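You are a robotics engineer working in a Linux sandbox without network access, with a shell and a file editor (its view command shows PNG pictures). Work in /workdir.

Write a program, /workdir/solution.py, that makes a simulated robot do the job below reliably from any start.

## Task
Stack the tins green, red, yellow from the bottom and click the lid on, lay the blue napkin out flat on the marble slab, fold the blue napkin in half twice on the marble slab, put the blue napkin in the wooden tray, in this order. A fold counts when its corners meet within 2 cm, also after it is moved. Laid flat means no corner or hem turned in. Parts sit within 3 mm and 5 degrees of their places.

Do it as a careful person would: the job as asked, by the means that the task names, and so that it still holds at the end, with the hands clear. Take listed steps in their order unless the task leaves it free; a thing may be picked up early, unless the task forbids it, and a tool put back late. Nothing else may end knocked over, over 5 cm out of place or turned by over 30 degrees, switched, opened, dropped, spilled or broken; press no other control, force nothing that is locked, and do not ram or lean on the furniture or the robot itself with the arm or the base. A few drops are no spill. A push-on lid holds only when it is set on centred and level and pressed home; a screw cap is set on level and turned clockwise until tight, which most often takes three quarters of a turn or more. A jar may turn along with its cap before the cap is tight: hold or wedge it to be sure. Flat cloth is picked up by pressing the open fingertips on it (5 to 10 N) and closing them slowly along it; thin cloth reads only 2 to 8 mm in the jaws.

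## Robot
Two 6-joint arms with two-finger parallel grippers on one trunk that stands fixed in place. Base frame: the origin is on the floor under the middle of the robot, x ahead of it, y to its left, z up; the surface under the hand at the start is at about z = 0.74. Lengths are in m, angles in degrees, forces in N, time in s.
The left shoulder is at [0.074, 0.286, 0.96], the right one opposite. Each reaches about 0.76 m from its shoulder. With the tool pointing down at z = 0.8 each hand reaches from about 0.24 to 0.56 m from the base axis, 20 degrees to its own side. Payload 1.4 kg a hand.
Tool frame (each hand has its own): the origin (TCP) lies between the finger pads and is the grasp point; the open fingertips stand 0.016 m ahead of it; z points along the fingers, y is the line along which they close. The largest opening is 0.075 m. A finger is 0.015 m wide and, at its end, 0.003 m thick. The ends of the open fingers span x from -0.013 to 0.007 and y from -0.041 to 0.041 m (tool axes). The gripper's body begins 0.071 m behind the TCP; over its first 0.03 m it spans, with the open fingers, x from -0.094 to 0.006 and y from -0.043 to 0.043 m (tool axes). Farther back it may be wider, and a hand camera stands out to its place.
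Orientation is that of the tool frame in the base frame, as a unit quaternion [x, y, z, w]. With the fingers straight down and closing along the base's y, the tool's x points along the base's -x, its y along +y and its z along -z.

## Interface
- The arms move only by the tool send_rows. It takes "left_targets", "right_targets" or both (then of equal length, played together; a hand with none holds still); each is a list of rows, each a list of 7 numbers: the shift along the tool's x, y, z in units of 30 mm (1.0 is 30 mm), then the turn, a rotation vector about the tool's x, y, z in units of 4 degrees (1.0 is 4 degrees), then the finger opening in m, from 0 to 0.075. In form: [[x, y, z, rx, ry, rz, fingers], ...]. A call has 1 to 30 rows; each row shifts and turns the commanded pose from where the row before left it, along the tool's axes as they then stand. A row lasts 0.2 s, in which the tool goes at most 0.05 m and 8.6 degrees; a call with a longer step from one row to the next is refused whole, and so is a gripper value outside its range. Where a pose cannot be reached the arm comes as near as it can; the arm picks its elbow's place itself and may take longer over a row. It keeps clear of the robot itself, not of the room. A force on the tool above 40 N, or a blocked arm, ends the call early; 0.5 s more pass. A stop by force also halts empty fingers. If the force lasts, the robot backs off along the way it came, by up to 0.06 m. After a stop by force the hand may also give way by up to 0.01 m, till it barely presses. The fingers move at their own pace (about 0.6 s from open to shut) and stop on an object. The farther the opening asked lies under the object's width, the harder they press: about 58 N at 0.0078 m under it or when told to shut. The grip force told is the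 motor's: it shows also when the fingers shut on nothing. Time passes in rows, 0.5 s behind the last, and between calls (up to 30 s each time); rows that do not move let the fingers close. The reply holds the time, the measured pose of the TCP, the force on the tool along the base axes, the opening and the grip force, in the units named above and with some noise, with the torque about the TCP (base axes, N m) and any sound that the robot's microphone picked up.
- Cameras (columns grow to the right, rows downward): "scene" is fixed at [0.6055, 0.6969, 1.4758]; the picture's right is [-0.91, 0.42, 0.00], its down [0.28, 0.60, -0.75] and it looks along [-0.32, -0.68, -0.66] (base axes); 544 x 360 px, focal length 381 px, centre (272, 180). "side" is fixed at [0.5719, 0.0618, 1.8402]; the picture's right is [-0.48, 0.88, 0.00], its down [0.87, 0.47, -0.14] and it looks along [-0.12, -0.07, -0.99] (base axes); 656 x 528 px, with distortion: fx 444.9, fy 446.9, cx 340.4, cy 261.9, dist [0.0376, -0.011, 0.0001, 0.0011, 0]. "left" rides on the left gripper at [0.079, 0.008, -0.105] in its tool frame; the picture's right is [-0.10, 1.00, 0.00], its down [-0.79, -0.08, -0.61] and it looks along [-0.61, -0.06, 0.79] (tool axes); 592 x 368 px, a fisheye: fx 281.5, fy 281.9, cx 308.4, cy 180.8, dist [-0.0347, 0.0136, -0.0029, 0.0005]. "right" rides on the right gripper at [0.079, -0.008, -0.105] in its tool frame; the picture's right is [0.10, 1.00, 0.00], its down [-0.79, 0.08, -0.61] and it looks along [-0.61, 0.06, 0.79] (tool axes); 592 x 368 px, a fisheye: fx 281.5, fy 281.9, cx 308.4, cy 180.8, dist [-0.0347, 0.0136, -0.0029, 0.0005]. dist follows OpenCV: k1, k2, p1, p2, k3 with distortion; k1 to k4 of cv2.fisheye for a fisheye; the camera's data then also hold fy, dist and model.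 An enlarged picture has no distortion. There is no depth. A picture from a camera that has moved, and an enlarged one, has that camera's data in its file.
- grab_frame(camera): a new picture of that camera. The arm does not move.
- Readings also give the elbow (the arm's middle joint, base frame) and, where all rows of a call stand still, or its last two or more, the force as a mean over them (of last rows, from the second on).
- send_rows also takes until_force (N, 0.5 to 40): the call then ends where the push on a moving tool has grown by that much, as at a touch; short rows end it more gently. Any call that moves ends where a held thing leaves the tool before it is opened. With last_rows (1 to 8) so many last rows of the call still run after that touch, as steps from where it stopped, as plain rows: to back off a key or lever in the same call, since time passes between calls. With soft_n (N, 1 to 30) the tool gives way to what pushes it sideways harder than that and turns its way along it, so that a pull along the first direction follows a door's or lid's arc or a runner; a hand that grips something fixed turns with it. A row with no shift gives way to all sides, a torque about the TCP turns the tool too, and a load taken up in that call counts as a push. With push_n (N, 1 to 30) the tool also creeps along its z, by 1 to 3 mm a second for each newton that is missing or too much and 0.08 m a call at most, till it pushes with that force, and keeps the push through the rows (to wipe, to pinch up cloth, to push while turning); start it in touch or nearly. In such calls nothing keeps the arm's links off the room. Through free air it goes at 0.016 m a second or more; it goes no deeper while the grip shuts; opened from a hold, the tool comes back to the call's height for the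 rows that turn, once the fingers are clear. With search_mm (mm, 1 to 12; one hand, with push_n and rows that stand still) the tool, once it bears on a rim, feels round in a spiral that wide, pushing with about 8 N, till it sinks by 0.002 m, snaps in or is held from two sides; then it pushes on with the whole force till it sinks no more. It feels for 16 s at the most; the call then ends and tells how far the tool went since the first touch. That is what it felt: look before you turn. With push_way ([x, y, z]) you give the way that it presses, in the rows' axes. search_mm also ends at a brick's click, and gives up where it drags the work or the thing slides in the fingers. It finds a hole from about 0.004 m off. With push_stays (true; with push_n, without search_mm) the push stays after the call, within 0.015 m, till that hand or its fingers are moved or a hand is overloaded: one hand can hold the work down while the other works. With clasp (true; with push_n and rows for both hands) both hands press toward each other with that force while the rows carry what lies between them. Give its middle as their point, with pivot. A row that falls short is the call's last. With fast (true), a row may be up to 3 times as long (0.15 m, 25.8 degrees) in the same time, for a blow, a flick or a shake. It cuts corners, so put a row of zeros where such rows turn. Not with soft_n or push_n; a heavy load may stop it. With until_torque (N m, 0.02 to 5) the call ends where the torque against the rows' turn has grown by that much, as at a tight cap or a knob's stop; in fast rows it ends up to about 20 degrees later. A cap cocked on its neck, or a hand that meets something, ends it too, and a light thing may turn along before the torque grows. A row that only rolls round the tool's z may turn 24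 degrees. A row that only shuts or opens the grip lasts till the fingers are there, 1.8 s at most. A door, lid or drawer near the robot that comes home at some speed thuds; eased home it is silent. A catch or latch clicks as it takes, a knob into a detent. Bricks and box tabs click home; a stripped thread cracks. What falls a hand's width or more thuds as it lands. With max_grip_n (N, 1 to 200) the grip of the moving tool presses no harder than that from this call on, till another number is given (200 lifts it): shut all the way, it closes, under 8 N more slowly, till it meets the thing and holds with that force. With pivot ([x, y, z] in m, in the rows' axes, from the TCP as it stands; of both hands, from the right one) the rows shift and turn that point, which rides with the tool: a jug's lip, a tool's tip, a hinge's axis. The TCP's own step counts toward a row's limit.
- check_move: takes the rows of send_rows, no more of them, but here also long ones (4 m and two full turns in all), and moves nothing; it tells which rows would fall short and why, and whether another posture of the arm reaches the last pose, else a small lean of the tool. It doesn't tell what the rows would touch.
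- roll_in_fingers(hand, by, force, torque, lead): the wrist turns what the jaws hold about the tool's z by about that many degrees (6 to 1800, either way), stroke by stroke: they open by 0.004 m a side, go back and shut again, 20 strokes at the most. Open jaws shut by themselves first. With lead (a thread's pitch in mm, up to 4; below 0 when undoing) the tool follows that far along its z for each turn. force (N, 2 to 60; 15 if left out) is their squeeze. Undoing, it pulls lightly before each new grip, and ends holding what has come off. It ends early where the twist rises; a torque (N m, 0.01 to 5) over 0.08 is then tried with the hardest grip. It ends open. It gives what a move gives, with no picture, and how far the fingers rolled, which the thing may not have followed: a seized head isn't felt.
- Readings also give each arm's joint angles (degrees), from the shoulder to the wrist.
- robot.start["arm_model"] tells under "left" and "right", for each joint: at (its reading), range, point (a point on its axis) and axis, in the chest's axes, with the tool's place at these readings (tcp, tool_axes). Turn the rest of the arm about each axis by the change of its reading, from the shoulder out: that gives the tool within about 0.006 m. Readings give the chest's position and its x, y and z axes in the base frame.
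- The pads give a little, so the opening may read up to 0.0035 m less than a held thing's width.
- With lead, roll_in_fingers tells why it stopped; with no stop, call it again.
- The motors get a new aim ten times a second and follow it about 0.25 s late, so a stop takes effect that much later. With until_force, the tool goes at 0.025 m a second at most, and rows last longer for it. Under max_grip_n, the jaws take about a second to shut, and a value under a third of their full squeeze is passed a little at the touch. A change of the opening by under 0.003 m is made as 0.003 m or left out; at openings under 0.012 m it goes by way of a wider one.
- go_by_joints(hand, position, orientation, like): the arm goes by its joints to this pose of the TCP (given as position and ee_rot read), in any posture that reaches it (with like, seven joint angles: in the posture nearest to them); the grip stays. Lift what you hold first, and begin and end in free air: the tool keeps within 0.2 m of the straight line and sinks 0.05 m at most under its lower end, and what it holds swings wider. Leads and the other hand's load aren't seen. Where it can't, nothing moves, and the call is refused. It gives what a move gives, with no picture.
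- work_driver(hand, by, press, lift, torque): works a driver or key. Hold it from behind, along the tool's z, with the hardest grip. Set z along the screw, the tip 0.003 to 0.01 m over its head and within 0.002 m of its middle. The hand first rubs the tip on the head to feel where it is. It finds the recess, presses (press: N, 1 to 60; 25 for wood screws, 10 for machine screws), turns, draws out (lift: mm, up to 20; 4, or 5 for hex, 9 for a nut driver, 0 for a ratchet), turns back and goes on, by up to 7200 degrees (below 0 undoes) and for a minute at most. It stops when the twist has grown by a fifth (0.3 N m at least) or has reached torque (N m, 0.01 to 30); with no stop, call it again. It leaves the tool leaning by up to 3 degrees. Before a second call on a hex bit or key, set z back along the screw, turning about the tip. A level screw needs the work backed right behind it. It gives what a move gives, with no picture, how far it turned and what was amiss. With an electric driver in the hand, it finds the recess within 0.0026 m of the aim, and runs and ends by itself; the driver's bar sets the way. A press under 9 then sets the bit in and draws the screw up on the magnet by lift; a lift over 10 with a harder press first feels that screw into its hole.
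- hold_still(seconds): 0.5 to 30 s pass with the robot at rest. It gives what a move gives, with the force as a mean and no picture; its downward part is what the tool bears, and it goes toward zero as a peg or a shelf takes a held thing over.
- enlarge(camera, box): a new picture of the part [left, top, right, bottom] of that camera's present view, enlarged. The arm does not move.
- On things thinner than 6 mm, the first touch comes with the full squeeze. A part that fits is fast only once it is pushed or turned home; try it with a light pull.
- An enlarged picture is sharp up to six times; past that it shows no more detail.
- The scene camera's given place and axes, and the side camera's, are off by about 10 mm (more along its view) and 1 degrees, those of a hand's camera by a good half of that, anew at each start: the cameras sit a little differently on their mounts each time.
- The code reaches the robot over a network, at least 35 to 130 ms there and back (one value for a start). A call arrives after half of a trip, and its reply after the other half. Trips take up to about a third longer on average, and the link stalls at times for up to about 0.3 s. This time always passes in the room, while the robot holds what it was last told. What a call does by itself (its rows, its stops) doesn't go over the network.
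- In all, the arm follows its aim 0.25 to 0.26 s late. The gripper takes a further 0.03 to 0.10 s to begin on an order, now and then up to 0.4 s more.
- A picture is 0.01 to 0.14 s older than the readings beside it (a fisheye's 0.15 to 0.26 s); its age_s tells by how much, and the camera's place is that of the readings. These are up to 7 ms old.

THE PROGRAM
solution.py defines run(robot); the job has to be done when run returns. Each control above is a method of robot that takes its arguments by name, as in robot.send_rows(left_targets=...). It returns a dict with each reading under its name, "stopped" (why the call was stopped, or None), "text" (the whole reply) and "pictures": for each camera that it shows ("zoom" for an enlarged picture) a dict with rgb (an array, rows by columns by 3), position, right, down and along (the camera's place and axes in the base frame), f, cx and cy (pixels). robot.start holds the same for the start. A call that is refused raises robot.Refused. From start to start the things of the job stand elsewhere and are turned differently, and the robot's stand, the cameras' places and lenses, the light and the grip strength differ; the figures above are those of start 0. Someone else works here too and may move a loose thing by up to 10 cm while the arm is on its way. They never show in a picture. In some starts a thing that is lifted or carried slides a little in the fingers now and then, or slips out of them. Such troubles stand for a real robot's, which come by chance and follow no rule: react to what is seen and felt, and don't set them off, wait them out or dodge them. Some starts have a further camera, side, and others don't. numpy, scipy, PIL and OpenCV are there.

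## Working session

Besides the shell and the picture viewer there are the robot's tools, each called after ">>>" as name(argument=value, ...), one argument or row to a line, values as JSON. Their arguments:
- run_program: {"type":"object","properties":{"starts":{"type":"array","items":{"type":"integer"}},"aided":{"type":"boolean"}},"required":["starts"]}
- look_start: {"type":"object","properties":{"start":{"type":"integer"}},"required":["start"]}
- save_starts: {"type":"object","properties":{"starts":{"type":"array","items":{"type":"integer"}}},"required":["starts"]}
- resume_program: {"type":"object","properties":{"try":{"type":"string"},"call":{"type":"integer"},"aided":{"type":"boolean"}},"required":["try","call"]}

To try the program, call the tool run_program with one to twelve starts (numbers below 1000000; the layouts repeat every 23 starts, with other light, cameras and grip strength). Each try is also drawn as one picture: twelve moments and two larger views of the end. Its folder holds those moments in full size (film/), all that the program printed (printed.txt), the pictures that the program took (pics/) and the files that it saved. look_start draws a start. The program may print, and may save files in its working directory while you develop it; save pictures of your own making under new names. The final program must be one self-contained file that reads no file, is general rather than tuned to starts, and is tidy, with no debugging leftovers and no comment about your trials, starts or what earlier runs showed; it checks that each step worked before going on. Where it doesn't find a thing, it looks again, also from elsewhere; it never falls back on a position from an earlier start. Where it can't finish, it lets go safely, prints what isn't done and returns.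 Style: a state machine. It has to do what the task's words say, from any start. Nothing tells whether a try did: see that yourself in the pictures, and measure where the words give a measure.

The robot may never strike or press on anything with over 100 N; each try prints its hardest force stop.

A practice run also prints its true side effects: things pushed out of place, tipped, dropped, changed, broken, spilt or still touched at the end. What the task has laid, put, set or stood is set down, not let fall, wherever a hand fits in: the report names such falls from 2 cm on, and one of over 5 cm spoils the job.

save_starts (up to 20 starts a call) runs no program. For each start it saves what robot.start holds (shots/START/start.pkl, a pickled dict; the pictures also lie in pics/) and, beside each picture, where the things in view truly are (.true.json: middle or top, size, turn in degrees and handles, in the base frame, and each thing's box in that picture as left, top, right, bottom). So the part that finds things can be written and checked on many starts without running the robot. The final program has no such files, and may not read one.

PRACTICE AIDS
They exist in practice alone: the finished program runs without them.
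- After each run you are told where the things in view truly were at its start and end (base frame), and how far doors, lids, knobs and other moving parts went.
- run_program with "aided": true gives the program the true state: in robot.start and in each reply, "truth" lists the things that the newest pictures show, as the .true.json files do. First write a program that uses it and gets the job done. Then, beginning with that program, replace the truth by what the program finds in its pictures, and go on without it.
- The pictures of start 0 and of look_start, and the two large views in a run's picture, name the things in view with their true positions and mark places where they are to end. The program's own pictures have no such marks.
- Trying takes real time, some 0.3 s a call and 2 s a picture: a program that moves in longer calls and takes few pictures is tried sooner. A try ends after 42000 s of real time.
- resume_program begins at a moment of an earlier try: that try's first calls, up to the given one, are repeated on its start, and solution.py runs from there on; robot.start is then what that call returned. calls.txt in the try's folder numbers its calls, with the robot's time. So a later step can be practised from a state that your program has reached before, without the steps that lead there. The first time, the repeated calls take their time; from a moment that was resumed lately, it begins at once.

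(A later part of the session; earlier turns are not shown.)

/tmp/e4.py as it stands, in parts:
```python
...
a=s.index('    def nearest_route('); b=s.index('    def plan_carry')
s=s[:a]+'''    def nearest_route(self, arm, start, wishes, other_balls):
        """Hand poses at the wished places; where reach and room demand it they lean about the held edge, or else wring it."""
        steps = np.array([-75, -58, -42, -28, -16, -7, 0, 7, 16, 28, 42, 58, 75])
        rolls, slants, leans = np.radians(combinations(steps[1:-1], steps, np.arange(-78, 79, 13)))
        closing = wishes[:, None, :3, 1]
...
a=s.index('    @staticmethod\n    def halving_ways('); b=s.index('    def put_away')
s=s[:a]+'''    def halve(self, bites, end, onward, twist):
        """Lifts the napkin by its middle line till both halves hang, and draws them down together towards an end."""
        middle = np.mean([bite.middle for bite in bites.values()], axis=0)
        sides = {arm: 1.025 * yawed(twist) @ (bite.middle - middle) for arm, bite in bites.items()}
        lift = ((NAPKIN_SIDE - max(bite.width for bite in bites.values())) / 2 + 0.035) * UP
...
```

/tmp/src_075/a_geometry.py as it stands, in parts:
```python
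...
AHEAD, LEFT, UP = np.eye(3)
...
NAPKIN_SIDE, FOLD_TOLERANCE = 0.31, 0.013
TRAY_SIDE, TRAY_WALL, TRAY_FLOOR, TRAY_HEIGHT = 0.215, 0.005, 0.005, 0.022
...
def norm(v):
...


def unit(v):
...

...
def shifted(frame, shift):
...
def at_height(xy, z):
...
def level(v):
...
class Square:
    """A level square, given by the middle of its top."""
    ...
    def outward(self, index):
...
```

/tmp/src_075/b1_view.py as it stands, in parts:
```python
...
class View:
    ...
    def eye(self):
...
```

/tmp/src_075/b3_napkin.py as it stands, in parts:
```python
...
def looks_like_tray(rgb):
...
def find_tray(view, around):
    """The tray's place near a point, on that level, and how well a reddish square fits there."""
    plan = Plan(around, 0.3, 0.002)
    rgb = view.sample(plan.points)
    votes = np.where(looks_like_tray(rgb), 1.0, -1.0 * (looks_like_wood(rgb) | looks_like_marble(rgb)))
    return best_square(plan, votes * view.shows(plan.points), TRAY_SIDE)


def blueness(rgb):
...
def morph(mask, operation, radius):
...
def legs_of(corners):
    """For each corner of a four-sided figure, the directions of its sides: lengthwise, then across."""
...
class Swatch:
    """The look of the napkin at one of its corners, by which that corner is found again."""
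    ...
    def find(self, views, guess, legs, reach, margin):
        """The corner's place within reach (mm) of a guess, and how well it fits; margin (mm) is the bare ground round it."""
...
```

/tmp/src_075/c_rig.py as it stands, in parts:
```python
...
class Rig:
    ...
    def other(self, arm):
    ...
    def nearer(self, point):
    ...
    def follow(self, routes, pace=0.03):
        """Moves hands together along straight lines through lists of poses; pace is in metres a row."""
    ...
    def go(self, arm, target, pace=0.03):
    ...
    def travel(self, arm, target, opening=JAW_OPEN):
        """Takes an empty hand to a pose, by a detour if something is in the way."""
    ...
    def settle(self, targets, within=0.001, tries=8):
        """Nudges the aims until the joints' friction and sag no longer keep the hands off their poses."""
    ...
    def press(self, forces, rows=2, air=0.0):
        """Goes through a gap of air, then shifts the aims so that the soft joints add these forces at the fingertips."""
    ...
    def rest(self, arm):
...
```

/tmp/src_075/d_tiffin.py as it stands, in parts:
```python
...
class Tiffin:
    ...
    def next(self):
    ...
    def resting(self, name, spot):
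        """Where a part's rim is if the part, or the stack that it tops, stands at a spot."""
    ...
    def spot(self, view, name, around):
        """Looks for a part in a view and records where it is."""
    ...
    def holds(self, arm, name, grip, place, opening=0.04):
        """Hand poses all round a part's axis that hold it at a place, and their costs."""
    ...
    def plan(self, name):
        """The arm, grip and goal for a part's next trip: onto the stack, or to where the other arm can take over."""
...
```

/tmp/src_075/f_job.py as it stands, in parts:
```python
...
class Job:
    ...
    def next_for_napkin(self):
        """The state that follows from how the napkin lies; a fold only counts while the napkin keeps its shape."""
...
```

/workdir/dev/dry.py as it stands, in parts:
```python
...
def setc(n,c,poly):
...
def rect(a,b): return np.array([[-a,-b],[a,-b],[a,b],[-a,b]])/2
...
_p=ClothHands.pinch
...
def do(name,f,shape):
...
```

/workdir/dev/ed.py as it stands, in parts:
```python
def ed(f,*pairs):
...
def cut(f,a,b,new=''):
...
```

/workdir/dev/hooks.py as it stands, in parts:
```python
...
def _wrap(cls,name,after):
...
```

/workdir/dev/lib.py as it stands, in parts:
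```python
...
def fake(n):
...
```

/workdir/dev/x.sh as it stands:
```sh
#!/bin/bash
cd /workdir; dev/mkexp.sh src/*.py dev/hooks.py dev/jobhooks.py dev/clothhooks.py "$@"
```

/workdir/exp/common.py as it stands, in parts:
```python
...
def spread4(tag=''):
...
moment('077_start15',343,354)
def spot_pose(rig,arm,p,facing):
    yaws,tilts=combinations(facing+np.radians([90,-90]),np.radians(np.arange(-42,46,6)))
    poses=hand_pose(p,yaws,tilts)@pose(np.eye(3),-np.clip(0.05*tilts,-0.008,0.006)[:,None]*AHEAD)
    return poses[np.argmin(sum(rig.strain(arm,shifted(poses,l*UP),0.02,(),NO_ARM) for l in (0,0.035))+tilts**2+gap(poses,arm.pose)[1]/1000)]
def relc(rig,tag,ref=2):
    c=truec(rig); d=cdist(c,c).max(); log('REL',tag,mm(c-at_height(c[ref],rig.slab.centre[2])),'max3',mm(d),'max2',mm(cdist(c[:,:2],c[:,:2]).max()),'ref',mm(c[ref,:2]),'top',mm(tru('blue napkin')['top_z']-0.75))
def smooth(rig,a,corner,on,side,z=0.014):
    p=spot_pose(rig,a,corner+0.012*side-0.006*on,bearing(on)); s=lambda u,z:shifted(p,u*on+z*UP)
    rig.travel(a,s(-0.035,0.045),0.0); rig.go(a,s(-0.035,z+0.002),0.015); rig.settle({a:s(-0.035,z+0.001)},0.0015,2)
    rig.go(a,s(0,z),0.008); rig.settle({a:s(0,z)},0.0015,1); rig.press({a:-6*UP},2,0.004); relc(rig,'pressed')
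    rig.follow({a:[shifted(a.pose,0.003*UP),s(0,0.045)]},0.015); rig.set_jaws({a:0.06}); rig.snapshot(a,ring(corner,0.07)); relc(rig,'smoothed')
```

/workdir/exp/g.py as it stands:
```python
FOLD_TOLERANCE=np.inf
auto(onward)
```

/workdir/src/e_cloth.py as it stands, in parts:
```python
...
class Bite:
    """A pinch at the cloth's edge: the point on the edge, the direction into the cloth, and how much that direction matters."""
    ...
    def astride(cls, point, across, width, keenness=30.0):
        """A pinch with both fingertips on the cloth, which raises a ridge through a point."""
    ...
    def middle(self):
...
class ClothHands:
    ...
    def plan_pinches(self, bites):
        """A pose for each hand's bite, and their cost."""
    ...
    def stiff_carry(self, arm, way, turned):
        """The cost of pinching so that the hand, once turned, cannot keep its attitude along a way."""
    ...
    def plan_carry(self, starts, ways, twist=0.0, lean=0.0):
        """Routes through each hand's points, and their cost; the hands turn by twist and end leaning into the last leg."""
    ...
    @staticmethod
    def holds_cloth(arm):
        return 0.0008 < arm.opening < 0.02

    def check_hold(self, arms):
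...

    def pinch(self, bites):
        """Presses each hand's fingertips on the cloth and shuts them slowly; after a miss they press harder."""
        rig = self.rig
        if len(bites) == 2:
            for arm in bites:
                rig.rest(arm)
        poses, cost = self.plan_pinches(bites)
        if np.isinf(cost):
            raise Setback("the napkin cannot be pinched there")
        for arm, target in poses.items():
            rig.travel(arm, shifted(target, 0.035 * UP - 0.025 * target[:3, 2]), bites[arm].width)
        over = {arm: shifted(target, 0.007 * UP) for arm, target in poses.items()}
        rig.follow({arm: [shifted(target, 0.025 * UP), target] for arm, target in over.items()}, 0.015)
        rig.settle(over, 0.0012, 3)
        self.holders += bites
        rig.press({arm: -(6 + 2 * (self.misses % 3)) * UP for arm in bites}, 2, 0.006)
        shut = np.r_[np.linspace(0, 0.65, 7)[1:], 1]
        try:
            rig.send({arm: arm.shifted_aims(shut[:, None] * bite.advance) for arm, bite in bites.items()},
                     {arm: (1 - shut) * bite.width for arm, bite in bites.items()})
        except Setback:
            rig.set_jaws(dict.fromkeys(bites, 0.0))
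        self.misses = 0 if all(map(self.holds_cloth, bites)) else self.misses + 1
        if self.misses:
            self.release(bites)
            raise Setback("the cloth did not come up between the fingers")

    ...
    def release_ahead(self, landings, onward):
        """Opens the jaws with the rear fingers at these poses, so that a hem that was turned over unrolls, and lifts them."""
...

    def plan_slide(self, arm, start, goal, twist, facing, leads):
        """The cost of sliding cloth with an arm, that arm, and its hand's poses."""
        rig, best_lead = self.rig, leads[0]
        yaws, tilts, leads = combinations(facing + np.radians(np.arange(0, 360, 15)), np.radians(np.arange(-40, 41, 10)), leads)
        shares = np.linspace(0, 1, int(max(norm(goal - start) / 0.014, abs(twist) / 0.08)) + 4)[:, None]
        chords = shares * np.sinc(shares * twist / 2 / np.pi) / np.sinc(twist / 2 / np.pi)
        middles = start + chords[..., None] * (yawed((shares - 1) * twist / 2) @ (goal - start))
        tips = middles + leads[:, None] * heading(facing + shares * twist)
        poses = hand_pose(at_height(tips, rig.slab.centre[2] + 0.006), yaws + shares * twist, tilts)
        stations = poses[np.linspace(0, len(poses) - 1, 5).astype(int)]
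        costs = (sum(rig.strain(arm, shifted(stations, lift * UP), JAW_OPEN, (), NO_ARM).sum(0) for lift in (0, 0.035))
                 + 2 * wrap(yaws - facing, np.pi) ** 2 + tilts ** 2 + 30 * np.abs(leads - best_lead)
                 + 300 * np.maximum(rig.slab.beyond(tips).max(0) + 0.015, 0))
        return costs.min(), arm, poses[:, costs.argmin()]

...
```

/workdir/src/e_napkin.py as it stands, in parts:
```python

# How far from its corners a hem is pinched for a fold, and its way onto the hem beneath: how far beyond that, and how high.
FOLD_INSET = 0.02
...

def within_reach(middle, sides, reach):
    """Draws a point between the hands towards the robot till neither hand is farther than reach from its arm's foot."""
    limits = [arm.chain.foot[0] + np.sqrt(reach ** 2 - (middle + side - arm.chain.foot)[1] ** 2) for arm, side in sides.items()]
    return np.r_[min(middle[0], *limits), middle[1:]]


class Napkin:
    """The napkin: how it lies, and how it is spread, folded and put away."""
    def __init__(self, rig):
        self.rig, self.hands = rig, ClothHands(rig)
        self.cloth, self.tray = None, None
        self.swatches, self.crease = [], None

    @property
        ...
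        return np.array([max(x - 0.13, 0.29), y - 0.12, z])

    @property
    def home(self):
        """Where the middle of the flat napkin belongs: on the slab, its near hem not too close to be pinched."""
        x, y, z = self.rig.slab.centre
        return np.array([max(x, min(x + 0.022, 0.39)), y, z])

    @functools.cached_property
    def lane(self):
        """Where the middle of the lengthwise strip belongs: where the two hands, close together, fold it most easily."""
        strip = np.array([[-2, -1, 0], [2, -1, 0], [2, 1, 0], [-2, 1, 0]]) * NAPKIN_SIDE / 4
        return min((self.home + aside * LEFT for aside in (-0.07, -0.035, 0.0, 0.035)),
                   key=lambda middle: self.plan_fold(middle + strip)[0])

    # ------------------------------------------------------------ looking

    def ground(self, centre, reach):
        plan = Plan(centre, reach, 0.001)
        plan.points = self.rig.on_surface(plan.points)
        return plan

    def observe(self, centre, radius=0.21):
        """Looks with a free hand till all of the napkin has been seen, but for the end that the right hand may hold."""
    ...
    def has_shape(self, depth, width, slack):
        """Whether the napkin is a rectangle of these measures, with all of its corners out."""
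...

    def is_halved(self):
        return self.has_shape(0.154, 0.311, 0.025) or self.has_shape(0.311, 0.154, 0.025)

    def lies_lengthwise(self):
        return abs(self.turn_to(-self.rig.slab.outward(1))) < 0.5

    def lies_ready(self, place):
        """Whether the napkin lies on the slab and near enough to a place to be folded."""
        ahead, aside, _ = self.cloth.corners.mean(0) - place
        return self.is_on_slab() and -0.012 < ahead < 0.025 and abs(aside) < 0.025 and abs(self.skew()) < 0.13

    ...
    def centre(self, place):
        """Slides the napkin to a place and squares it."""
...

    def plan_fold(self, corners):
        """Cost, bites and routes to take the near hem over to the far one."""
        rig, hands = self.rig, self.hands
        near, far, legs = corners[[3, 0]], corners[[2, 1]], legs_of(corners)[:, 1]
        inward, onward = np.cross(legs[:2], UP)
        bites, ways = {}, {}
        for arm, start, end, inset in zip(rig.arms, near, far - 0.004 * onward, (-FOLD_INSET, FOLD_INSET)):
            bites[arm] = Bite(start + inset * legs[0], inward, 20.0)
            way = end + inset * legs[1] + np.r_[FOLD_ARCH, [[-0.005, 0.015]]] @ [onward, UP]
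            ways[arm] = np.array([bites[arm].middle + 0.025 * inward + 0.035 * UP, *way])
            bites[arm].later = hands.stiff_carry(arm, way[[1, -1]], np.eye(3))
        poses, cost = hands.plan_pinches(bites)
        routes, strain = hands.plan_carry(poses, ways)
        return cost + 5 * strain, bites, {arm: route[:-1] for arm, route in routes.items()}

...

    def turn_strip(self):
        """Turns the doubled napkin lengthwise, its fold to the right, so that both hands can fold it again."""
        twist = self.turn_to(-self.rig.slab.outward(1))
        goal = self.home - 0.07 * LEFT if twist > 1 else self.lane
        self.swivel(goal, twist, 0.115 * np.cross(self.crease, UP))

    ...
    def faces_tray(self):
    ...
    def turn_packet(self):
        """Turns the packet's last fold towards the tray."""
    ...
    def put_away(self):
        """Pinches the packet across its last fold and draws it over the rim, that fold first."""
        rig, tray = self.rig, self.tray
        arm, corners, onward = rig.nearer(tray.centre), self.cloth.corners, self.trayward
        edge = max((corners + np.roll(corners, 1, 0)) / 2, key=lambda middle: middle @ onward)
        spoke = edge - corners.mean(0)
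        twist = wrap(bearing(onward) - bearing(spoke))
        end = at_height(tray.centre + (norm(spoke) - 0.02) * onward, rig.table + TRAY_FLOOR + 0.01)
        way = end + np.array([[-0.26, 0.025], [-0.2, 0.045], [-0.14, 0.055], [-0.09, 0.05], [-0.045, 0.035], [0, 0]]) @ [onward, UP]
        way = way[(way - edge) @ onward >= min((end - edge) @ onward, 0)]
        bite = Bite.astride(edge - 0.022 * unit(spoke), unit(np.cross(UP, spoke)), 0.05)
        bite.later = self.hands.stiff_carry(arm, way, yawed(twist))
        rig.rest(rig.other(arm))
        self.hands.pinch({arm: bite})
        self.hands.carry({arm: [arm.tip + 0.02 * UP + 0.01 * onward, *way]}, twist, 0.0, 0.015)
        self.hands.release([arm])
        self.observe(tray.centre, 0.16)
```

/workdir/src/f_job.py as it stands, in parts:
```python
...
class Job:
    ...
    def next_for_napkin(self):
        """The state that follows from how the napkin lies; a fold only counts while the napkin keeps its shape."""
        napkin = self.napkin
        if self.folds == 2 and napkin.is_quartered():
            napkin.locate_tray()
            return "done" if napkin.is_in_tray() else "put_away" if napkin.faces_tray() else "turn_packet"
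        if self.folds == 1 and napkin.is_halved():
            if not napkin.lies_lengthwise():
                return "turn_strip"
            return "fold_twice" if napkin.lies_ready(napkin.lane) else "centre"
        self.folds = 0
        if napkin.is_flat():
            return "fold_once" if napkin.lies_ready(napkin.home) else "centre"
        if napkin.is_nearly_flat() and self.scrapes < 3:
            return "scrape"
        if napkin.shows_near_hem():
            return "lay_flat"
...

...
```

```bash
cd /workdir; rm -rf /tmp/src_085; cp -r src /tmp/src_085; cat dev/ed.py; cat dev/dry2.py; sed -n 1,60p dev/dry.py; cat dev/jobhooks.py; cat dev/clothhooks.py; grep -n "def put_away" -A22 /tmp/src_055/e_napkin.py
```

```text
def ed(f,*pairs):
    f=f if f[0]=='/' else '/workdir/'+f; s=open(f).read()
    for a,b in zip(pairs[::2],pairs[1::2]):
        assert s.count(a)==1,(s.count(a),a)
        s=s.replace(a,b)
    open(f,'w').write(s)

def cut(f,a,b,new=''):
    f='/workdir/'+f; s=open(f).read(); i=s.index(a); j=s.index(b,i) if b else len(s); open(f,'w').write(s[:i]+new+s[j:])
from dry import *
ClothHands.plan_carry=ClothHands.plan_carry.__closure__[0].cell_contents
def desc(p): return f"{np.degrees(bearing(-level(p[:3, 0]))):.0f}/{np.degrees(np.arcsin(-p[2,0])):.0f}/{np.degrees(np.arcsin(p[2,1])):.0f}"
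_c=ClothHands.carry; _s=ClothHands.slide
def carry(h,ways,twist=0,lean=0,pace=0.03):
    r,c=h.plan_carry({a:a.pose for a in ways},ways,twist,lean)
    print(f'c{c:.1f}',end=' ')
    if 'v' in sys.argv[1]:
        for a in r: print(a.name[0],*[desc(p) for p in [a.pose,*r[a][::-4][::-1]]],end=' ')
    _c(h,ways,twist,lean,pace)
def slide(h,*a):
    _s(h,*a); arm=min(h.rig.arms,key=lambda a:a.tip[2]); print('slid',arm.name[0],desc(arm.pose),end=' ')
ClothHands.carry=carry; ClothHands.slide=slide
Rig.snapshot=lambda *a:None; Swatch.find=lambda s,v,g,*a:(g,0.9)
_r=ClothHands.release_ahead
def ra(h,w,o): print('x',[round(a.tip[0],2).item() for a in w],[desc(a.pose) for a in w],end=' '); _r(h,w,o)
ClothHands.release_ahead=ra
for s in map(int,sys.argv[2:]):
    rig,T=fake(s); n=Napkin(rig); print(s,rig.slab.centre[:2].round(2),end=' '); n.crease=-AHEAD; n.miss=lambda *a:0; n.swatches=[0]*4
    if '1' in sys.argv[1]: setc(n,n.home,rect(.31,.31)); do('f1',n.fold_once,rect(0.155,0.31))
    if '2' in sys.argv[1]: setc(n,n.home+0.04*AHEAD,rect(.155,.31)); do('t',n.turn_strip,rect(0.31,0.155)); setc(n,n.lane,rect(.31,.151)); print("lane",(n.lane-n.home)[1].round(2),end=""); do('f2',n.fold_twice,rect(0.155,0.155))
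    n.tray=Square(at_height(T.get('wooden tray',dict(centre=rig.slab.centre+[0.15,0.32,0]))['centre'],0.762),0.05,TRAY_SIDE)
    if '3' in sys.argv[1]: n.crease=-AHEAD; setc(n,n.lane+0.06*AHEAD,rect(.155,.155)); do('t',n.turn_packet,rect(0.155,0.155)); do('put',n.put_away,rect(0.155,0.155))
    print(flush=True)
import sys,time; sys.path.insert(0,'/workdir/dev')
from lib import *
import lib
def send(s,tracks,jaws=None):
    for a,t in tracks.items():
        P=a.chain.forward(np.array([a.aim,*t])); w,an=gap(P[:-1],P[1:])
        if w.max()>0.049 or an.max()>8.5: print('STEP',w.max().round(3),an.max().round(1),end=' ')
        a.aim=a.angles=t[-1]; a.jaw=np.ravel((jaws or {}).get(a,a.jaw))[-1]; a.opening=max(a.jaw,0.002)
Rig.send=send
class PV:
    glare=225
    def __init__(s,poly): s.poly=np.array(poly)
    def shows(s,p): return np.ones(p.shape[:-1],bool)
    def sample(s,p):
        m=np.ones(p.shape[:-1],bool)
        for a,b in zip(s.poly,np.roll(s.poly,-1,0)): m&=(p-a)@np.cross(UP,b-a)>0
        st=(((p@yawed(bearing(s.poly[-1]-s.poly[-2])))[...,:2]%0.0344)<0.008).any(-1)
        return np.where((m&~st)[...,None],np.float32([50,80,130]),np.where(m[...,None],np.float32([150,150,150]),np.float32([175,130,70])))
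def setc(n,c,poly):
    pl=Plan(c,0.33,0.001); pl.points=n.rig.on_surface(pl.points); n.cloth=Cloth(pl,[PV(c+level(poly))])
def rect(a,b): return np.array([[-a,-b],[a,-b],[a,b],[-a,b]])/2
SH=[None]
Napkin.observe=lambda n,c,r=0: setc(n,c,SH[0])
Napkin.drift=lambda n,a,c,e: np.zeros(3)
for name in ('plan_carry',):
    def w(f): 
        def g(*a,**k): r=f(*a,**k); print(f'c{r[1]:.1f}',end=' '); return r
        return g
    setattr(ClothHands,name,w(getattr(ClothHands,name)))
_p=ClothHands.pinch
def pinch(h,b): print(f'p{h.plan_pinches(b)[1]:.1f}',end=' '); _p(h,b)
ClothHands.pinch=pinch
def do(name,f,shape):
    SH[0]=shape; t=time.time(); print('|',name,end=' ')
    try: f()
    except Setback as e: print('SETBACK',e,end=' ')
if __name__=='__main__':
  for s in map(int,sys.argv[1:]):
    rig,T=fake(s); n=Napkin(rig); print(s,rig.slab.centre[:2].round(2),end=' ')
    setc(n,at_height(T['blue napkin']['centre'],0.74),rect(0.16,0.11))
    do('draw',n.draw_out,[[0,-0.25],[0.07,0.03],[0.0,0.11],[-0.07,0.03]])
    do('stretch',n.stretch,[[0.1,-0.22],[0.1,0.14],[0.025,0.21],[-0.153,-0.042]])
    do('flat',n.lay_flat,rect(0.31,0.31)); print(n.is_flat(),end='')
    for sg in (1,-1):
        setc(n,rig.slab.centre,sg*np.array([[-.155,-.155],[.155,-.155],[.155,.1],[.1,.155],[-.155,.155]])); do('scr',n.scrape,rect(0.31,0.31))
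    setc(n,n.home,rect(.31,.31)); do('f1',n.fold_once,rect(0.155,0.31)); do('f2',n.fold_twice,rect(0.155,0.155)); n.tray=Square(at_height(T.get('wooden tray',dict(centre=rig.slab.centre+[0.15,0.32,0]))['centre'],0.762),0.05,TRAY_SIDE); do('put',n.put_away,rect(0.155,0.155)); print(flush=True)
def rel(a,b):
    try: return ((np.array(tru(a)['centre'])-tru(b)['centre'])*1e3).round(1),tru(a)['tilt']
    except Exception: return ''
def _cg(t,v): h=t.held; log('  grip',t.load,(t.grip[:3,3]*1e3).round(1),'tilt',np.degrees(h[:2,2]).round(1),'open',t.carrier.opening)
_wrap(Tiffin,'check_grip',_cg)
_wrap(Tiffin,'plan',lambda t,r,n:log('PLAN',n,r[0].name,r[2]))
_wrap(Tiffin,'aim_at_stack',lambda t,r:log('  aimed',rel(t.load,t.stack[-1]),((t.held[:3,3]-t.places[t.stack[-1]])*1e3).round(1)))
_wrap(Tiffin,'refind',lambda t,r,a,n:log('  refind',n,r[:3,3],np.degrees(r[:2,2]).round(1)))
Job.note=lambda j,e:log('SETBACK',j.state,repr(e),[f.name for f in traceback.extract_tb(e.__traceback__) if f.name!='g'][1:])
def checkpoint(job):
    r=job.rig.robot; job.rig.robot=None; os.makedirs('ck',exist_ok=True)
    class P(pickle.Pickler):
        def persistent_id(s,o): return o.__name__ if isinstance(o,type) and globals().get(o.__name__) is o and o.__module__==Job.__module__ else None
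    with open(f'ck/{SPY.n:04d}.pkl','wb') as f: P(f).dump((job,SPY.truth))
    job.rig.robot=r
def restore(robot,run,n):
    global SPY
    class U(pickle.Unpickler):
        def persistent_load(s,name): return globals()[name]
    job,truth=U(open(f'/workdir/runs/{run}/ck/{n:04d}.pkl','rb')).load()
    SPY=job.rig.robot=Spy(robot,n); SPY.truth={**truth,**SPY.truth}
    return job
_wrap(Job,'step',lambda j,r:(log('STATE ->',j.state),checkpoint(j)))
RESUME=None
def main(job): job.run()
def run(robot):
    global SPY
    if RESUME: job=restore(robot,*RESUME)
    else: SPY=Spy(robot); job=Job(SPY)
    try: main(job)
    except Exception: log(traceback.format_exc())
    log('END')
def quick(robot,run,n,base=0):
    job=restore(robot,run,n); SPY.n=base
    job.__dict__.setdefault('scrapes',0); job.folds=job.folds or 0; job.napkin.hands.misses=0; JOB[0]=job
    for a in job.rig.arms: a.read(robot.start); a.aim=a.angles; a.jaw=a.opening if a.opening>0.008 else 0.0
    return job
def nap(tag=''):
    t=tru('blue napkin'); c=np.array(t['own_corners']); log('NAP',tag,(c*1e3).round().astype(int).tolist(),'open',t['lies_open'],'top',t['top_z'],'jaws',[round(SPY.last[h+'_opening']*1e3,1) for h in HANDS if h+'_opening' in SPY.last]); return c
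def desc(p): return f"yaw {np.degrees(bearing(-(turn_onto(p[:3, 2], -UP) @ p[:3, 0]))):.0f} z {p[:3,2].round(2)}"
def close_up(rig,arm,r=0.06): rig.snapshot(arm,ring(arm.tip,r))
def script(f,*ck):
    global run
    def run(robot):
        job=quick(robot,*ck)
        try: f(job,job.rig,ClothHands(job.rig))
        except Exception: log(traceback.format_exc())
        log('END')
LASTN={}
def _ci(c,r,plan,views): LASTN['views']=list(views)
_wrap(Cloth,'__init__',_ci)
def _dump():
    os.makedirs('n',exist_ok=True); pickle.dump(LASTN['d'],open(f"n/{LASTN['d']['n']:04d}.pkl",'wb'))
def _obs(n,r,centre,*a):
    c=n.cloth; im=np.zeros(c.plan.points.shape,np.uint8)
    for v in LASTN['views'][::-1]:
        s=v.shows(c.plan.points); im[s]=v.sample(c.plan.points).clip(0,255)[s]
    t=SPY.truth.get('blue napkin'); sl=n.rig.slab; tc=None
    if t: tc=sl.centre+(np.array(t['own_corners'])-SPY.truth['marble slab']['top'])@yawed(sl.yaw).T
    who=[f.name for f in traceback.extract_stack() if f.name not in('g','_obs')][-1]
    LASTN['d']=dict(n=SPY.n,who=who,im=cv2.imencode('.png',im)[1],centre=c.plan.points.mean((0,1)),c=c.centre,outline=c.outline,hem=c.near_hem(),true=tc,open=t and t['lies_open'],bites=[],slab=sl.__dict__); _dump()
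    log('  seen',who,len(LASTN['views']),'share',round(c.share,2),'hem',norm(np.diff(c.near_hem(),axis=0)).round(3),'open',t and t['lies_open'])
_wrap(Napkin,'observe',_obs)
_pinch=ClothHands.pinch
def _pn(h,bites,*a):
    if 'd' in LASTN: LASTN['d']['bites']+=[(b.edge,b.inward) for b in bites.values()]; _dump()
    try: _pinch(h,bites,*a)
    finally: log('  drawn',[(a.name,round(a.opening*1e3,1),mm(a.tip-b.middle),desc(a.pose)) for a,b in bites.items()])
ClothHands.pinch=_pn
FILM=False
_follow=Rig.follow
def _fo(rig,routes,pace=0.03):
    r=np.array(list(routes.values())[0])
    if FILM and traceback.extract_stack()[-2].name=='carry' and r[:,2,3].max()>1.0:
        j=r[:,2,3].argmax()+1; _follow(rig,{a:q[:j] for a,q in routes.items()},pace)
        fixed('scene',np.mean([a.tip for a in routes],0)-0.16*UP,0.21,'hang'); routes={a:q[j:] for a,q in routes.items()}
    _follow(rig,routes,pace)
Rig.follow=_fo
Cloth.__getstate__=lambda c:{**c.__dict__,'views':[]}
Plan.__getstate__=lambda p:{**p.__dict__,'points':p.points.astype(np.float32)}
def _shape(j,r,*a):
    c=j.napkin.cloth
    try:
        co=c.corners; sides=np.roll(co,-1,0)-co; m=lambda x:(np.array(x)*1e3).round().astype(int).tolist()
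        s=['sides',m(norm(sides)),'cg',m(c.gaps(co)),'eg',m(c.gaps((co+np.linspace(0.1,.9,12)[:,None,None]*sides).reshape(-1,3)).max())]
        if 'blue napkin' in SPY.truth: tc=np.array(tru('blue napkin')['own_corners']); s+=['true',m(norm(np.roll(tc,-1,0)-tc)),m(norm(tc[:2]-tc[2:])),tru('blue napkin')['lies_open']]
        log('  SHAPE',j.state,'->',r,*s)
        if j.folds and 'blue napkin' in SPY.truth: nap()
    except Exception as e: log('  SHAPE',e)
_wrap(Job,'next_for_napkin',_shape)
def _sw(s,r,views,guess,legs,reach,margin):
    e=''
    if 'blue napkin' in SPY.truth: c=truec(JOB[0].rig); d=c-r[0]; e=mm(d[norm(d)<0.06])
    log('  swatch','top' if not margin else 'low','shift',mm(r[0]-guess)[:2],'fit',round(r[1],2),'true-found',e)
_wrap(Swatch,'find',_sw)
JOB=[None]
_step=Job.step
def _st(j): JOB[0]=j; _step(j)
Job.step=_st
LIMIT=2400
def _lim(j,r):
    if time.time()-SPY.t0>LIMIT and not j.folds: raise TimeoutError('dev limit')
_wrap(Job,'step',_lim)
278:    def put_away(self):
279-        """Pinches the packet across its last fold and draws it over the rim, that fold first."""
280-        rig, tray = self.rig, self.tray
281-        arm, corners = rig.nearer(tray.centre), self.cloth.corners()
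282-        onward = max(tray.outward(np.arange(4)), key=lambda out: out @ (tray.centre - rig.slab.centre))
283-        edge = max((corners + np.roll(corners, 1, 0)) / 2, key=lambda middle: middle @ onward)
284-        spoke = edge - corners.mean(0)
285-        twist = wrap(bearing(onward) - bearing(spoke))
286-        end = at_height(tray.centre + (norm(spoke) - 0.02) * onward, rig.table + TRAY_FLOOR + 0.01)
287-        way = end + np.array([[-0.26, 0.025], [-0.2, 0.045], [-0.14, 0.055], [-0.09, 0.05], [-0.045, 0.035], [0, 0]]) @ [onward, UP]
288-        way = way[(way - edge) @ onward >= min((end - edge) @ onward, 0)]
289-        bite = Bite.astride(edge - 0.022 * unit(spoke), unit(np.cross(UP, spoke)), 0.05)
290-        bite.later = self.hands.stiff_carry(arm, way, yawed(twist))
291-        rig.rest(rig.other(arm))
292-        self.hands.pinch({arm: bite})
293-        self.hands.carry({arm: [arm.tip + 0.02 * UP + 0.01 * onward, *way]}, twist, 0.0, 0.015)
294-        self.hands.release([arm])
295-        self.observe(tray.centre, 0.16)
296-
297-    def turn_packet(self):
298-        """Turns the packet's last fold towards the tray."""
299-        rig, tray, skew = self.rig, self.tray, self.skew()
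300-        onward = max(tray.outward(np.arange(4)), key=lambda out: out @ (tray.centre - rig.slab.centre))
```

```bash
cd /workdir; cat dev/hooks.py; cat dev/mkexp.sh; cat dev/logs.sh; cat dev/v.py dev/vv.py
```

```text
# ================================================================ DEV HOOKS
import pickle, time, os, traceback, copy
np.set_printoptions(precision=4, suppress=True, linewidth=180)
_lf = open('log.txt', 'a') if '/runs/' in os.getcwd() else None
class Spy:
    def __init__(s, robot, n=0):
        s._r=robot; s.n=n; s.start=robot.start; s.Refused=robot.Refused; s.truth={}; s.t=robot.start.get('time',0); s.see(robot.start); s.t0=time.time(); print(time.strftime('%H:%M:%S'),file=_lf)
    def see(s,r):
        for t in r.get('truth') or []: s.truth[t['name']]=t
        s.t=r.get('time',s.t); s.last=r
    def __getattr__(s, name):
        f=getattr(s._r,name)
        def call(**k):
            s.n+=1; r=f(**k); s.see(r)
            extra=[l for l in r['text'].splitlines() if not l.startswith(('time','left_','right_','chest','taken')) and 'f, cx' not in l and 'joints allow' not in l]
            if extra or r['stopped']: log('  REPLY',name,r['stopped'],extra,r.get('left_joint angles'),r.get('right_joint angles'))
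            return r
        return call
SPY=None; SHOTS=[]
def log(*a): print(f'[{SPY.n} {SPY.t:.0f}s {time.time()-SPY.t0:.0f}r]' if SPY else '',*a,file=_lf,flush=True)
def keep(view,tag='',**k):
    v=copy.copy(view); v.rgb=view.rgb.clip(0,255).astype(np.uint8)
    os.makedirs('v',exist_ok=True); pickle.dump(dict(view=v.__dict__,tag=tag,n=SPY.n,truth=copy.deepcopy(SPY.truth),**k),open(f'v/{SPY.n:04d}.pkl','wb'))
def _wrap(cls,name,after):
    f=getattr(cls,name)
    def g(self,*a,**k):
        r=f(self,*a,**k); after(self,r,*a,**k); return r
    setattr(cls,name,g)
_keep=lambda rig,v,arm,*a,**k: keep(v,arm.name,hand=arm.pose,opening=arm.opening,slab=rig.slab.__dict__)
_wrap(Rig,'snapshot',_keep); _wrap(Rig,'look',_keep)
_FIX={}
def fixed(cam,c,r,tag=''):
    if cam not in _FIX: _FIX[cam]=View(SPY.grab_frame(camera=cam)['pictures'][cam])
    v=_FIX[cam]; px=v.project(np.array(c)+r*np.r_[np.eye(3),-np.eye(3)])
    box=np.clip(np.r_[px.min(0),px.max(0)],0,np.r_[v.size,v.size]).round().astype(int).tolist()
    try: keep(View(SPY.enlarge(camera=cam,box=box)['pictures']['zoom']),cam+' '+str(tag))
    except SPY.Refused as e: log('refused',e)
def tru(n): return [t for k,t in SPY.truth.items() if n in k][0]
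#!/bin/bash
cd /workdir; cat "$@" > solution.py; python3 -m py_compile solution.py
#!/bin/bash
# logs.sh RUN [grep pattern] [width]
for d in /workdir/runs/$1*; do echo "== $(basename $d)"; grep -v "^    \|^$\|Traceback" $d/log.txt | grep -E "${2:-.}" | sed "s/np.float64//g" | cut -c1-${3:-170}; done
#!/usr/bin/env python3
# v.py run lo hi [cols size tagfilter]
from lib import *
a=sys.argv[1:]
os.system("rm -f /workdir/view/v.png"); vs=views(a[0],int(a[1]),int(a[2])); cols=int(a[3]) if len(a)>3 else 4; sz=int(a[4]) if len(a)>4 else 400
if len(a)>5: vs=[d for d in vs if any(t in d['tag'] for t in a[5].split(','))]
vs=list({d['n']:d for d in vs}.values()); print(len(vs)); save('v',montage([label(u8(d['v'].rgb),f"{d['n']} {d['tag']}") for d in vs],cols,sz,sz))
#!/usr/bin/env python3
# vv.py runs(comma) slice cols size [tags]
from lib import *
a=sys.argv[1:]; os.system("rm -f /workdir/view/v.png"); ims=[]
for r in sorted(sum([glob.glob(f'/workdir/runs/{x}')+glob.glob(f'/workdir/runs/{x}_*') for x in a[0].split(',')],[])):
    r=os.path.basename(r); fs=sorted(glob.glob(rundir(r)+'/v/*.pkl'))[-int(os.environ.get('LAST',60)):]
    vs=[d for d in map(lv,fs) if len(a)<5 or any(t in d['tag'] for t in a[4].split(','))]
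    ims+=[label(cv2.resize(u8(d['v'].rgb),None,fx=int(a[3])/max(d['v'].size),fy=int(a[3])/max(d['v'].size),interpolation=cv2.INTER_AREA),f"{r.replace('_start','/')} {d['n']} {d['tag']}") for d in eval(f'vs[{a[1]}]')]
print(len(ims)); save('v',montage(ims,int(a[2]),int(a[3]),max(i.shape[0] for i in ims)))
```

```bash
cd /workdir; cat > /tmp/e.py <<'EOF'
import sys; sys.path.insert(0,'/workdir/dev')
from ed import *
cut('src/e_napkin.py','# How far from its corners','def within_reach','''# How far from a corner a hem is pinched for a fold, and its way onto the hem beneath: how far beyond that, and how high.
FOLD_INSET = 0.06
FOLD_ARCH = np.array([[-0.222, 0.075], [-0.152, 0.105], [-0.094, 0.075], [-0.046, 0.032], [-0.033, 0.013]])


''')
cut('src/e_napkin.py','    @functools.cached_property\n    def lane','    # ------------------------------------------------------------ looking','''    @functools.cached_property
    def lane(self):
        """Where the middle of the doubled napkin belongs: near where it comes to lie, but easy to fold again."""
        strip = np.array([[-1, -2, 0], [1, -2, 0], [1, 2, 0], [-1, 2, 0]]) * NAPKIN_SIDE / 4
        return min((self.home + ahead * AHEAD for ahead in (0.07, 0.02, -0.03, -0.08)),
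                   key=lambda middle: self.plan_second_fold(middle + strip)[0] - 15 * middle[0])

''')
cut('src/e_napkin.py','    def is_halved','    def lies_ready','''    def is_halved(self):
        return self.has_shape(0.154, 0.311, 0.025)

''')
cut('src/e_napkin.py','    def plan_fold','    def put_away','''    def plan_fold(self, moving, resting, holds, thickness):
        """Cost, bites and routes to take the hem between two corners over to two others; each hand holds near one of them."""
        hands, hems = self.hands, np.array([moving, resting])
        along = unit(hems[:, 1] - hems[:, 0])
        inward, onward = np.cross(along, UP) * np.sign(np.cross(along[0], UP) @ (resting[0] - moving[0]))
        bites, ways = {}, {}
        for arm, corner in holds.items():
            start, end = hems[:, corner] + (1 - 2 * corner) * FOLD_INSET * along
            way = end + FOLD_ARCH @ [onward, UP]
            way[-2:, 2] += thickness
            bites[arm] = Bite(start, inward, 20.0, later=hands.stiff_carry(arm, way[[1, -1]], np.eye(3)))
            ways[arm] = [bites[arm].middle + 0.025 * inward + 0.035 * UP, *way, end + 0.018 * UP - 0.009 * onward]
        poses, cost = hands.plan_pinches(bites)
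        routes, strain = hands.plan_carry(poses, ways)
        return cost + 5 * strain, bites, {arm: route[:-1] for arm, route in routes.items()}

    def plan_second_fold(self, corners):
        return min((self.plan_fold(corners[[2, 3]], corners[[1, 0]], {arm: 0}, 0.006) for arm in self.rig.arms), key=lambda plan: plan[0])

    def fold(self, bites, routes, layers):
        """Takes a hem of so many layers over; it takes a set where it is pinched, so the hands do not linger."""
        hands = self.hands
        hands.pinch(bites, layers)
        self.rig.follow(routes, 0.045)
        hands.check_hold(routes)
        hands.release_ahead({arm: route[-1] for arm, route in routes.items()}, next(iter(bites.values())).inward)

    def miss(self, swatch, corner, legs):
        """How far the corner of the top layer that a swatch shows lies from a corner beneath it."""
        found, fit = swatch.find(self.cloth.views, corner + 0.005 * UP, legs, 16, 0)
        return norm(level(found - corner)) if fit > 0.5 else np.inf

    def fold_once(self):
        """Lays the near hem on the far one; returns by how much the corners miss each other."""
        rig, corners = self.rig, self.cloth.corners
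        legs, far = legs_of(corners), corners[[2, 1]]
        self.swatches = [Swatch(self.cloth.views, *corner) for corner in zip(corners, legs)]
        self.fold(*self.plan_fold(corners[[3, 0]], far, {rig.left: 0, rig.right: 1}, 0.0)[1:], 1)
        for arm, corner, (back, aside) in zip(rig.arms, far, legs[[2, 1]]):
            self.hands.smooth(arm, corner + 0.01 * back + 0.012 * aside, -back, 0.01)
        self.observe(far.mean(0) - 0.07 * AHEAD, 0.2)
        legs = legs_of(self.cloth.corners)
        return max(self.miss(self.swatches[3], far[0], legs[2]), self.miss(self.swatches[0], far[1], legs[1]))

    def fold_twice(self):
        """Lays the left end on the right one; returns by how much the top corner misses the others."""
        corners = self.cloth.corners
        aside, back = legs_of(corners)[1]
        for arm in self.rig.arms:
            self.rig.rest(arm)
        _, bites, routes = self.plan_second_fold(corners)
        self.fold(bites, routes, 2)
        self.hands.smooth(*bites, corners[1] + 0.01 * back + 0.012 * aside, -back, 0.014)
        self.observe(corners[1] + 0.07 * (aside + back), 0.13)
        return self.miss(self.swatches[2], corners[1], legs_of(self.cloth.corners)[1])

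''')
ed('src/e_napkin.py','''        arm, corners, onward = rig.nearer(tray.centre), self.cloth.corners, self.trayward
''','''        arm, corners = rig.nearer(tray.centre), self.cloth.corners
        onward = max(tray.outward(np.arange(4)), key=lambda out: out @ (tray.centre - rig.slab.centre))
''','''        self.cloth, self.tray = None, None
        self.swatches, self.crease = [], None
''','''        self.cloth, self.tray, self.swatches = None, None, []
''')
ed('src/e_cloth.py','''    def holds_cloth(arm):
        return 0.0008 < arm.opening < 0.02
''','''    def holds_cloth(arm, layers=1):
        return 0.0018 * layers - 0.001 < arm.opening < 0.02
''','def pinch(self, bites):','def pinch(self, bites, layers=1):','self.misses = 0 if all(map(self.holds_cloth, bites)) else','self.misses = 0 if all(self.holds_cloth(arm, layers) for arm in bites) else',
'''    def plan_slide(''','''    def smooth(self, arm, spot, onward, height):
        """Strokes the shut fingertips at a height over a corner that curls up, and presses it down at a spot."""
        rig = self.rig
        poses, cost = self.plan_pinches({arm: Bite.astride(spot, onward, 0.0)})
        if np.isfinite(cost):
            end = shifted(poses[arm], height * UP)
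            start = shifted(end, 0.001 * UP - 0.035 * onward)
            rig.travel(arm, shifted(start, 0.03 * UP), 0.0)
            for target, pace in ((start, 0.015), (end, 0.008)):
                rig.go(arm, target, pace)
                rig.settle({arm: target}, 0.0015, 2)
            rig.press({arm: -6 * UP}, 2, 0.004)
            rig.follow({arm: [shifted(arm.pose, 0.003 * UP), shifted(end, 0.03 * UP)]}, 0.015)

    def plan_slide(''')
ed('src/b3_napkin.py','votes = np.where(looks_like_tray(rgb), 1.0,','napkin = morph(blueness(rgb) > 0.16, cv2.MORPH_CLOSE, 8)\n    votes = np.where(looks_like_tray(rgb) | napkin, 1.0 - 0.3 * napkin,')
ed('src/f_job.py','''"put_away" if napkin.faces_tray() else "turn_packet"''','"put_away"','''            if not napkin.lies_lengthwise():
                return "turn_strip"
''','','''    def turn_strip(self):
        self.napkin.turn_strip()
        return self.next_for_napkin()

''','','''    def turn_packet(self):
        self.napkin.turn_packet()
        return self.next_for_napkin()

''','')
cut('dev/dry2.py',"for s in map(int",None,'''for s in map(int,sys.argv[2:]):
    rig,T=fake(s); n=Napkin(rig); print(s,rig.slab.centre[:2].round(2),end=' '); n.miss=lambda *a:0; n.swatches=[0]*4
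    if '1' in sys.argv[1]: setc(n,n.home,rect(.31,.31)); do('f1',n.fold_once,rect(0.155,0.31))
    if '2' in sys.argv[1]: [rig.rest(a) for a in rig.arms]; setc(n,n.lane,rect(.151,.31)); print("lane",(n.lane-n.home)[0].round(2),end=""); do('f2',n.fold_twice,rect(0.155,0.155))
    n.tray=Square(at_height(T.get('wooden tray',dict(centre=rig.slab.centre+[0.15,0.32,0]))['centre'],0.762),0.05,TRAY_SIDE)
    if '3' in sys.argv[1]: setc(n,n.lane-0.077*LEFT,rect(.155,.155)); do('put',n.put_away,rect(0.155,0.155))
    print(flush=True)
''')
ed('dev/dry.py','max(a.jaw,0.002)','max(a.jaw,0.003)',"def pinch(h,b): print(f'p{h.plan_pinches(b)[1]:.1f}',end=' '); _p(h,b)","def pinch(h,b,*a): print(f'p{h.plan_pinches(b)[1]:.1f}',*[a.name[0] for a in b],end=' '); _p(h,b,*a)")
cut('exp/common.py','def spot_pose','def relc'); cut('exp/common.py','def smooth',None,'''_wrap(ClothHands,'smooth',lambda *a:spread4('smoothed'))
''')
EOF
python3 /tmp/e.py; grep -n "def fake" -A16 dev/lib.py; cd dev; (python3 dry2.py 123 0 1 4 5 7 9 & python3 dry2.py 123 10 11 13 16 17 18 > /tmp/b.txt; wait; cat /tmp/b.txt)
```

```text
25:def fake(n):
26-    rig=Rig(FakeRobot(n)); T=things(n); rig.slab=Square(np.array(T['marble slab']['top']),0.0,SLAB_SIDE)
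27-    g=np.array(T['green tiffin tin']['centre']); rig.posts['lid']=(at_height(g,0.871),0.045); rig.posts['knob']=(at_height(g,0.888),0.013)
28-    return rig,T
0 [ 0.46 -0.06] | f1 p3.7 l r x [0.58, 0.58] ['-93/13/15', '98/29/-15'] lane 0.02| f2 p0.4 r x [0.49] ['1/36/-2'] | put p0.3 l c0.2 
1 [ 0.41 -0.01] | f1 p1.2 l r x [0.53, 0.53] ['-84/6/15', '91/30/-2'] lane 0.07| f2 p0.7 l x [0.49] ['11/35/-15'] | put p0.1 l c0.1 
4 [0.36 0.14] | f1 p2.4 l r x [0.5, 0.5] ['-90/12/2', '91/24/-2'] lane 0.07| f2 p0.0 l x [0.47] ['0/6/-2'] | put p0.0 l c0.1 
5 [0.41 0.19] | f1 p1.3 l r x [0.53, 0.53] ['-90/-12/2', '93/35/-15'] lane 0.07| f2 p0.0 l x [0.49] ['0/6/-2'] | put p0.2 l c0.2 
7 [0.46 0.29] | f1 p5.4 l r x [0.58, 0.58] ['-87/-12/15', '113/30/-41'] lane 0.07| f2 p0.0 l x [0.54] ['0/12/-2'] | put p0.6 l c0.3 
9 [ 0.36 -0.06] | f1 p7.4 l r x [0.5, 0.5] ['91/36/-2', '-75/1/15'] lane 0.07| f2 p0.3 r x [0.47] ['1/30/-2'] | put p0.2 l c0.1 
10 [0.41 0.29] | f1 p3.8 l r x [0.53, 0.53] ['90/-0/-2', '109/31/-28'] lane 0.07| f2 p0.0 l x [0.49] ['0/-0/-2'] | put p0.3 l c0.2 
11 [0.36 0.24] | f1 p3.5 l r x [0.5, 0.5] ['-90/-12/2', '100/34/-15'] lane 0.07| f2 p0.0 l x [0.47] ['-0/-0/-2'] | put p0.1 l c0.2 
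13 [0.46 0.04] | f1 p1.2 l r x [0.58, 0.58] ['-87/18/15', '101/35/-15'] lane 0.07| f2 p0.4 l x [0.54] ['11/35/-15'] | put p0.3 l c0.1 
16 [ 0.51 -0.01] | f1 p7.0 l r x [0.63, 0.63] ['-93/5/28', '85/34/-15'] lane -0.03| f2 p0.8 l x [0.49] ['3/35/-15'] | put p6.1 l c0.7 
17 [ 0.51 -0.11] | f1 p8.0 l r x [0.63, 0.63] ['-87/22/28', '86/35/-15'] lane 0.02| f2 p0.4 r x [0.54] ['1/36/-2'] | put p4.4 l c0.5 
18 [0.36 0.04] | f1 p2.7 l r x [0.5, 0.5] ['-90/-0/2', '91/36/-2'] lane 0.07| f2 p0.2 l x [0.47] ['1/24/-2'] | put p0.0 l c0.2 
```

```bash
cd /workdir; dev/x.sh exp/common.py exp/g.py; python3 -c "import solution"
```

```text
(no output)
```

>>> resume_program(
  try="054_start15",
  call=286,
  aided=true,
)

```text
start 15: the program ran to its end; ended at 519 s after 81 calls; force stops 0; side effects: none; picture: runs/086_start15/film.png
truly, at the start (base frame, m): green tiffin tin middle [0.295, 0.54, 0.763], turned -90.0 degrees; red tiffin tin middle [0.307, 0.056, 0.763], turned -113.0 degrees; yellow tiffin tin middle [0.277, 0.66, 0.763], turned 119.0 degrees; tiffin lid middle [0.272, -0.083, 0.754], turned 131.0 degrees; blue napkin middle [0.556, 0.024, 0.76], its own corners [[0.559, 0.053, 0.741], [0.631, -0.002, 0.742], [0.59, 0.061, 0.778], [0.464, 0.024, 0.741]], 21% lying open; marble slab top [0.41, 0.29, 0.75], turned -90.0 degrees; lunch tray top [0.468, 0.6, 0.745], turned -89.0 degrees; wooden tray middle [0.468, 0.6, 0.751], turned -89.0 degrees
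truly, at the end (base frame, m): green tiffin tin middle [0.295, 0.54, 0.763], turned -90.0 degrees; red tiffin tin middle [0.295, 0.541, 0.803], turned -43.0 degrees; yellow tiffin tin middle [0.295, 0.542, 0.843], turned 121.0 degrees; tiffin lid middle [0.295, 0.542, 0.874], turned -148.0 degrees; blue napkin middle [0.476, 0.606, 0.752], its own corners [[0.557, 0.527, 0.746], [0.539, 0.54, 0.76], [0.539, 0.537, 0.746], [0.544, 0.539, 0.748]], 25% lying open; marble slab top [0.41, 0.29, 0.75], turned -90.0 degrees; lunch tray top [0.468, 0.6, 0.745], turned -89.0 degrees; wooden tray middle [0.468, 0.6, 0.751], turned -89.0 degrees
```

```bash
cd /workdir; dev/logs.sh 086 . 260; cd dev; python3 v.py 086_start15 0 9999 5 320
```

```text
== 086_start15
23:57:06
[286 381s 0r] FROM ('054_start15', 286, 286)
[295 393s 13r]   seen search 3 share 1.02 hem [0.317] open 0.96
[295 393s 13r]   SHAPE find_napkin -> fold_once sides [307, 300, 312, 314] cg [3, 2, 2, 6] eg 6 true [313, 300, 307, 314] [437, 435] 0.96
[295 393s 13r] STATE -> fold_once
[304 413s 45r]   drawn [('left', 3.2, [9, 2, 1], 'yaw -79 z [-0.01  0.   -1.  ]'), ('right', 2.1, [15, 2, 3], 'yaw 87 z [ 0.04  0.57 -0.82]')]
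[305 416s 64r]   landed [([3, 2, 7], [0.04, 0.01, -1.0], [[-31, 49, -4], [17, 63, -19]]), ([-7, 4, 4], [0.38, 0.67, -0.64], [[40, -65, -16], [-31, -43, -15]])]
[307 420s 77r] SPREAD released [17, 12] [[555, 447, 12], [544, 454, 1], [568, 147, 1], [570, 153, 11]] top 25
[319 436s 98r] SPREAD smoothed [15, 12] [[556, 448, 7], [544, 455, 1], [568, 147, 1], [570, 153, 11]] top 25
[319 436s 98r] SPREAD smoothed [15, 12] [[556, 448, 7], [544, 455, 1], [568, 147, 1], [570, 153, 11]] top 25
[323 446s 106r]   seen fold_once 1 share 0.5 hem [0.325] open 0.48
[323 446s 106r]   swatch top shift [-2, -3] fit 0.95 true-found [[3, 2, 2], [-9, 9, -4]]
[323 446s 106r]   swatch top shift [2, 2] fit 0.84 true-found [[-2, -5, -4], [0, 1, 6]]
[323 446s 108r]   SHAPE fold_once -> fold_twice sides [151, 301, 155, 325] cg [6, 1, 5, 8] eg 9 true [15, 309, 12, 295] [301, 303] 0.48
[323 446s 108r] NAP  [[556, 448, 757], [544, 455, 751], [568, 147, 751], [570, 153, 761]] open 0.48 top 0.775 jaws []
[323 446s 108r] STATE -> fold_twice
[325 446s 110r] SPREAD fold_once [15, 12] [[556, 448, 7], [544, 455, 1], [568, 147, 1], [570, 153, 11]] top 25
[333 461s 135r]   drawn [('left', 2.8, [0, -14, 2], 'yaw 1 z [ 0.   -0.01 -1.  ]')]
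[334 464s 150r]   landed [([2, 1, 6], [0.01, -0.03, -1.0], [[45, -4, 8], [28, 7, -1], [51, -23, -24], [55, -19, -21]])]
[336 468s 158r] SPREAD released [27, 6, 10, 25, 26, 6] [[569, 143, 3], [548, 155, 14], [568, 149, 1], [572, 153, 4]] top 37
[347 478s 175r] SPREAD smoothed [26, 8, 13, 23, 26, 6] [[568, 142, 1], [549, 153, 14], [568, 150, 1], [572, 154, 3]] top 37
[350 483s 179r]   seen fold_twice 1 share 0.26 hem [0.159] open 0.26
[350 483s 179r]   swatch top shift [-16, -4] fit 0.42 true-found [[4, -3, -4], [-15, 8, 9], [4, 5, -4], [8, 9, -2]]
[353 490s 185r]   SHAPE fold_twice -> put_away sides [146, 156, 162, 155] cg [1, 6, 2, 3] eg 5 true [26, 23, 6, 13] [8, 26] 0.26
[353 490s 185r] NAP  [[568, 142, 751], [549, 153, 764], [568, 150, 751], [572, 154, 753]] open 0.26 top 0.787 jaws []
[353 490s 185r] STATE -> put_away
[354 490s 186r] SPREAD fold_twice [26, 8, 13, 23, 26, 6] [[568, 142, 1], [549, 153, 14], [568, 150, 1], [572, 154, 3]] top 37
[359 502s 222r]   drawn [('left', 2.4, [-1, 6, 4], 'yaw 95 z [-0.03  0.3  -0.95]')]
[366 518s 288r]   seen put_away 1 share 0.26 hem [0.131] open 0.25
[366 518s 288r]   SHAPE put_away -> fetch sides [166, 168, 155, 127] cg [1, 7, 5, 7] eg 11 true [26, 14, 6, 18] [21, 13] 0.25
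[366 518s 288r] STATE -> fetch
[367 518s 289r] SPREAD put_away [26, 21, 18, 14, 13, 6] [[557, 527, -4], [539, 540, 10], [539, 537, -4], [544, 539, -2]] top 31
[367 518s 289r] END
13
```

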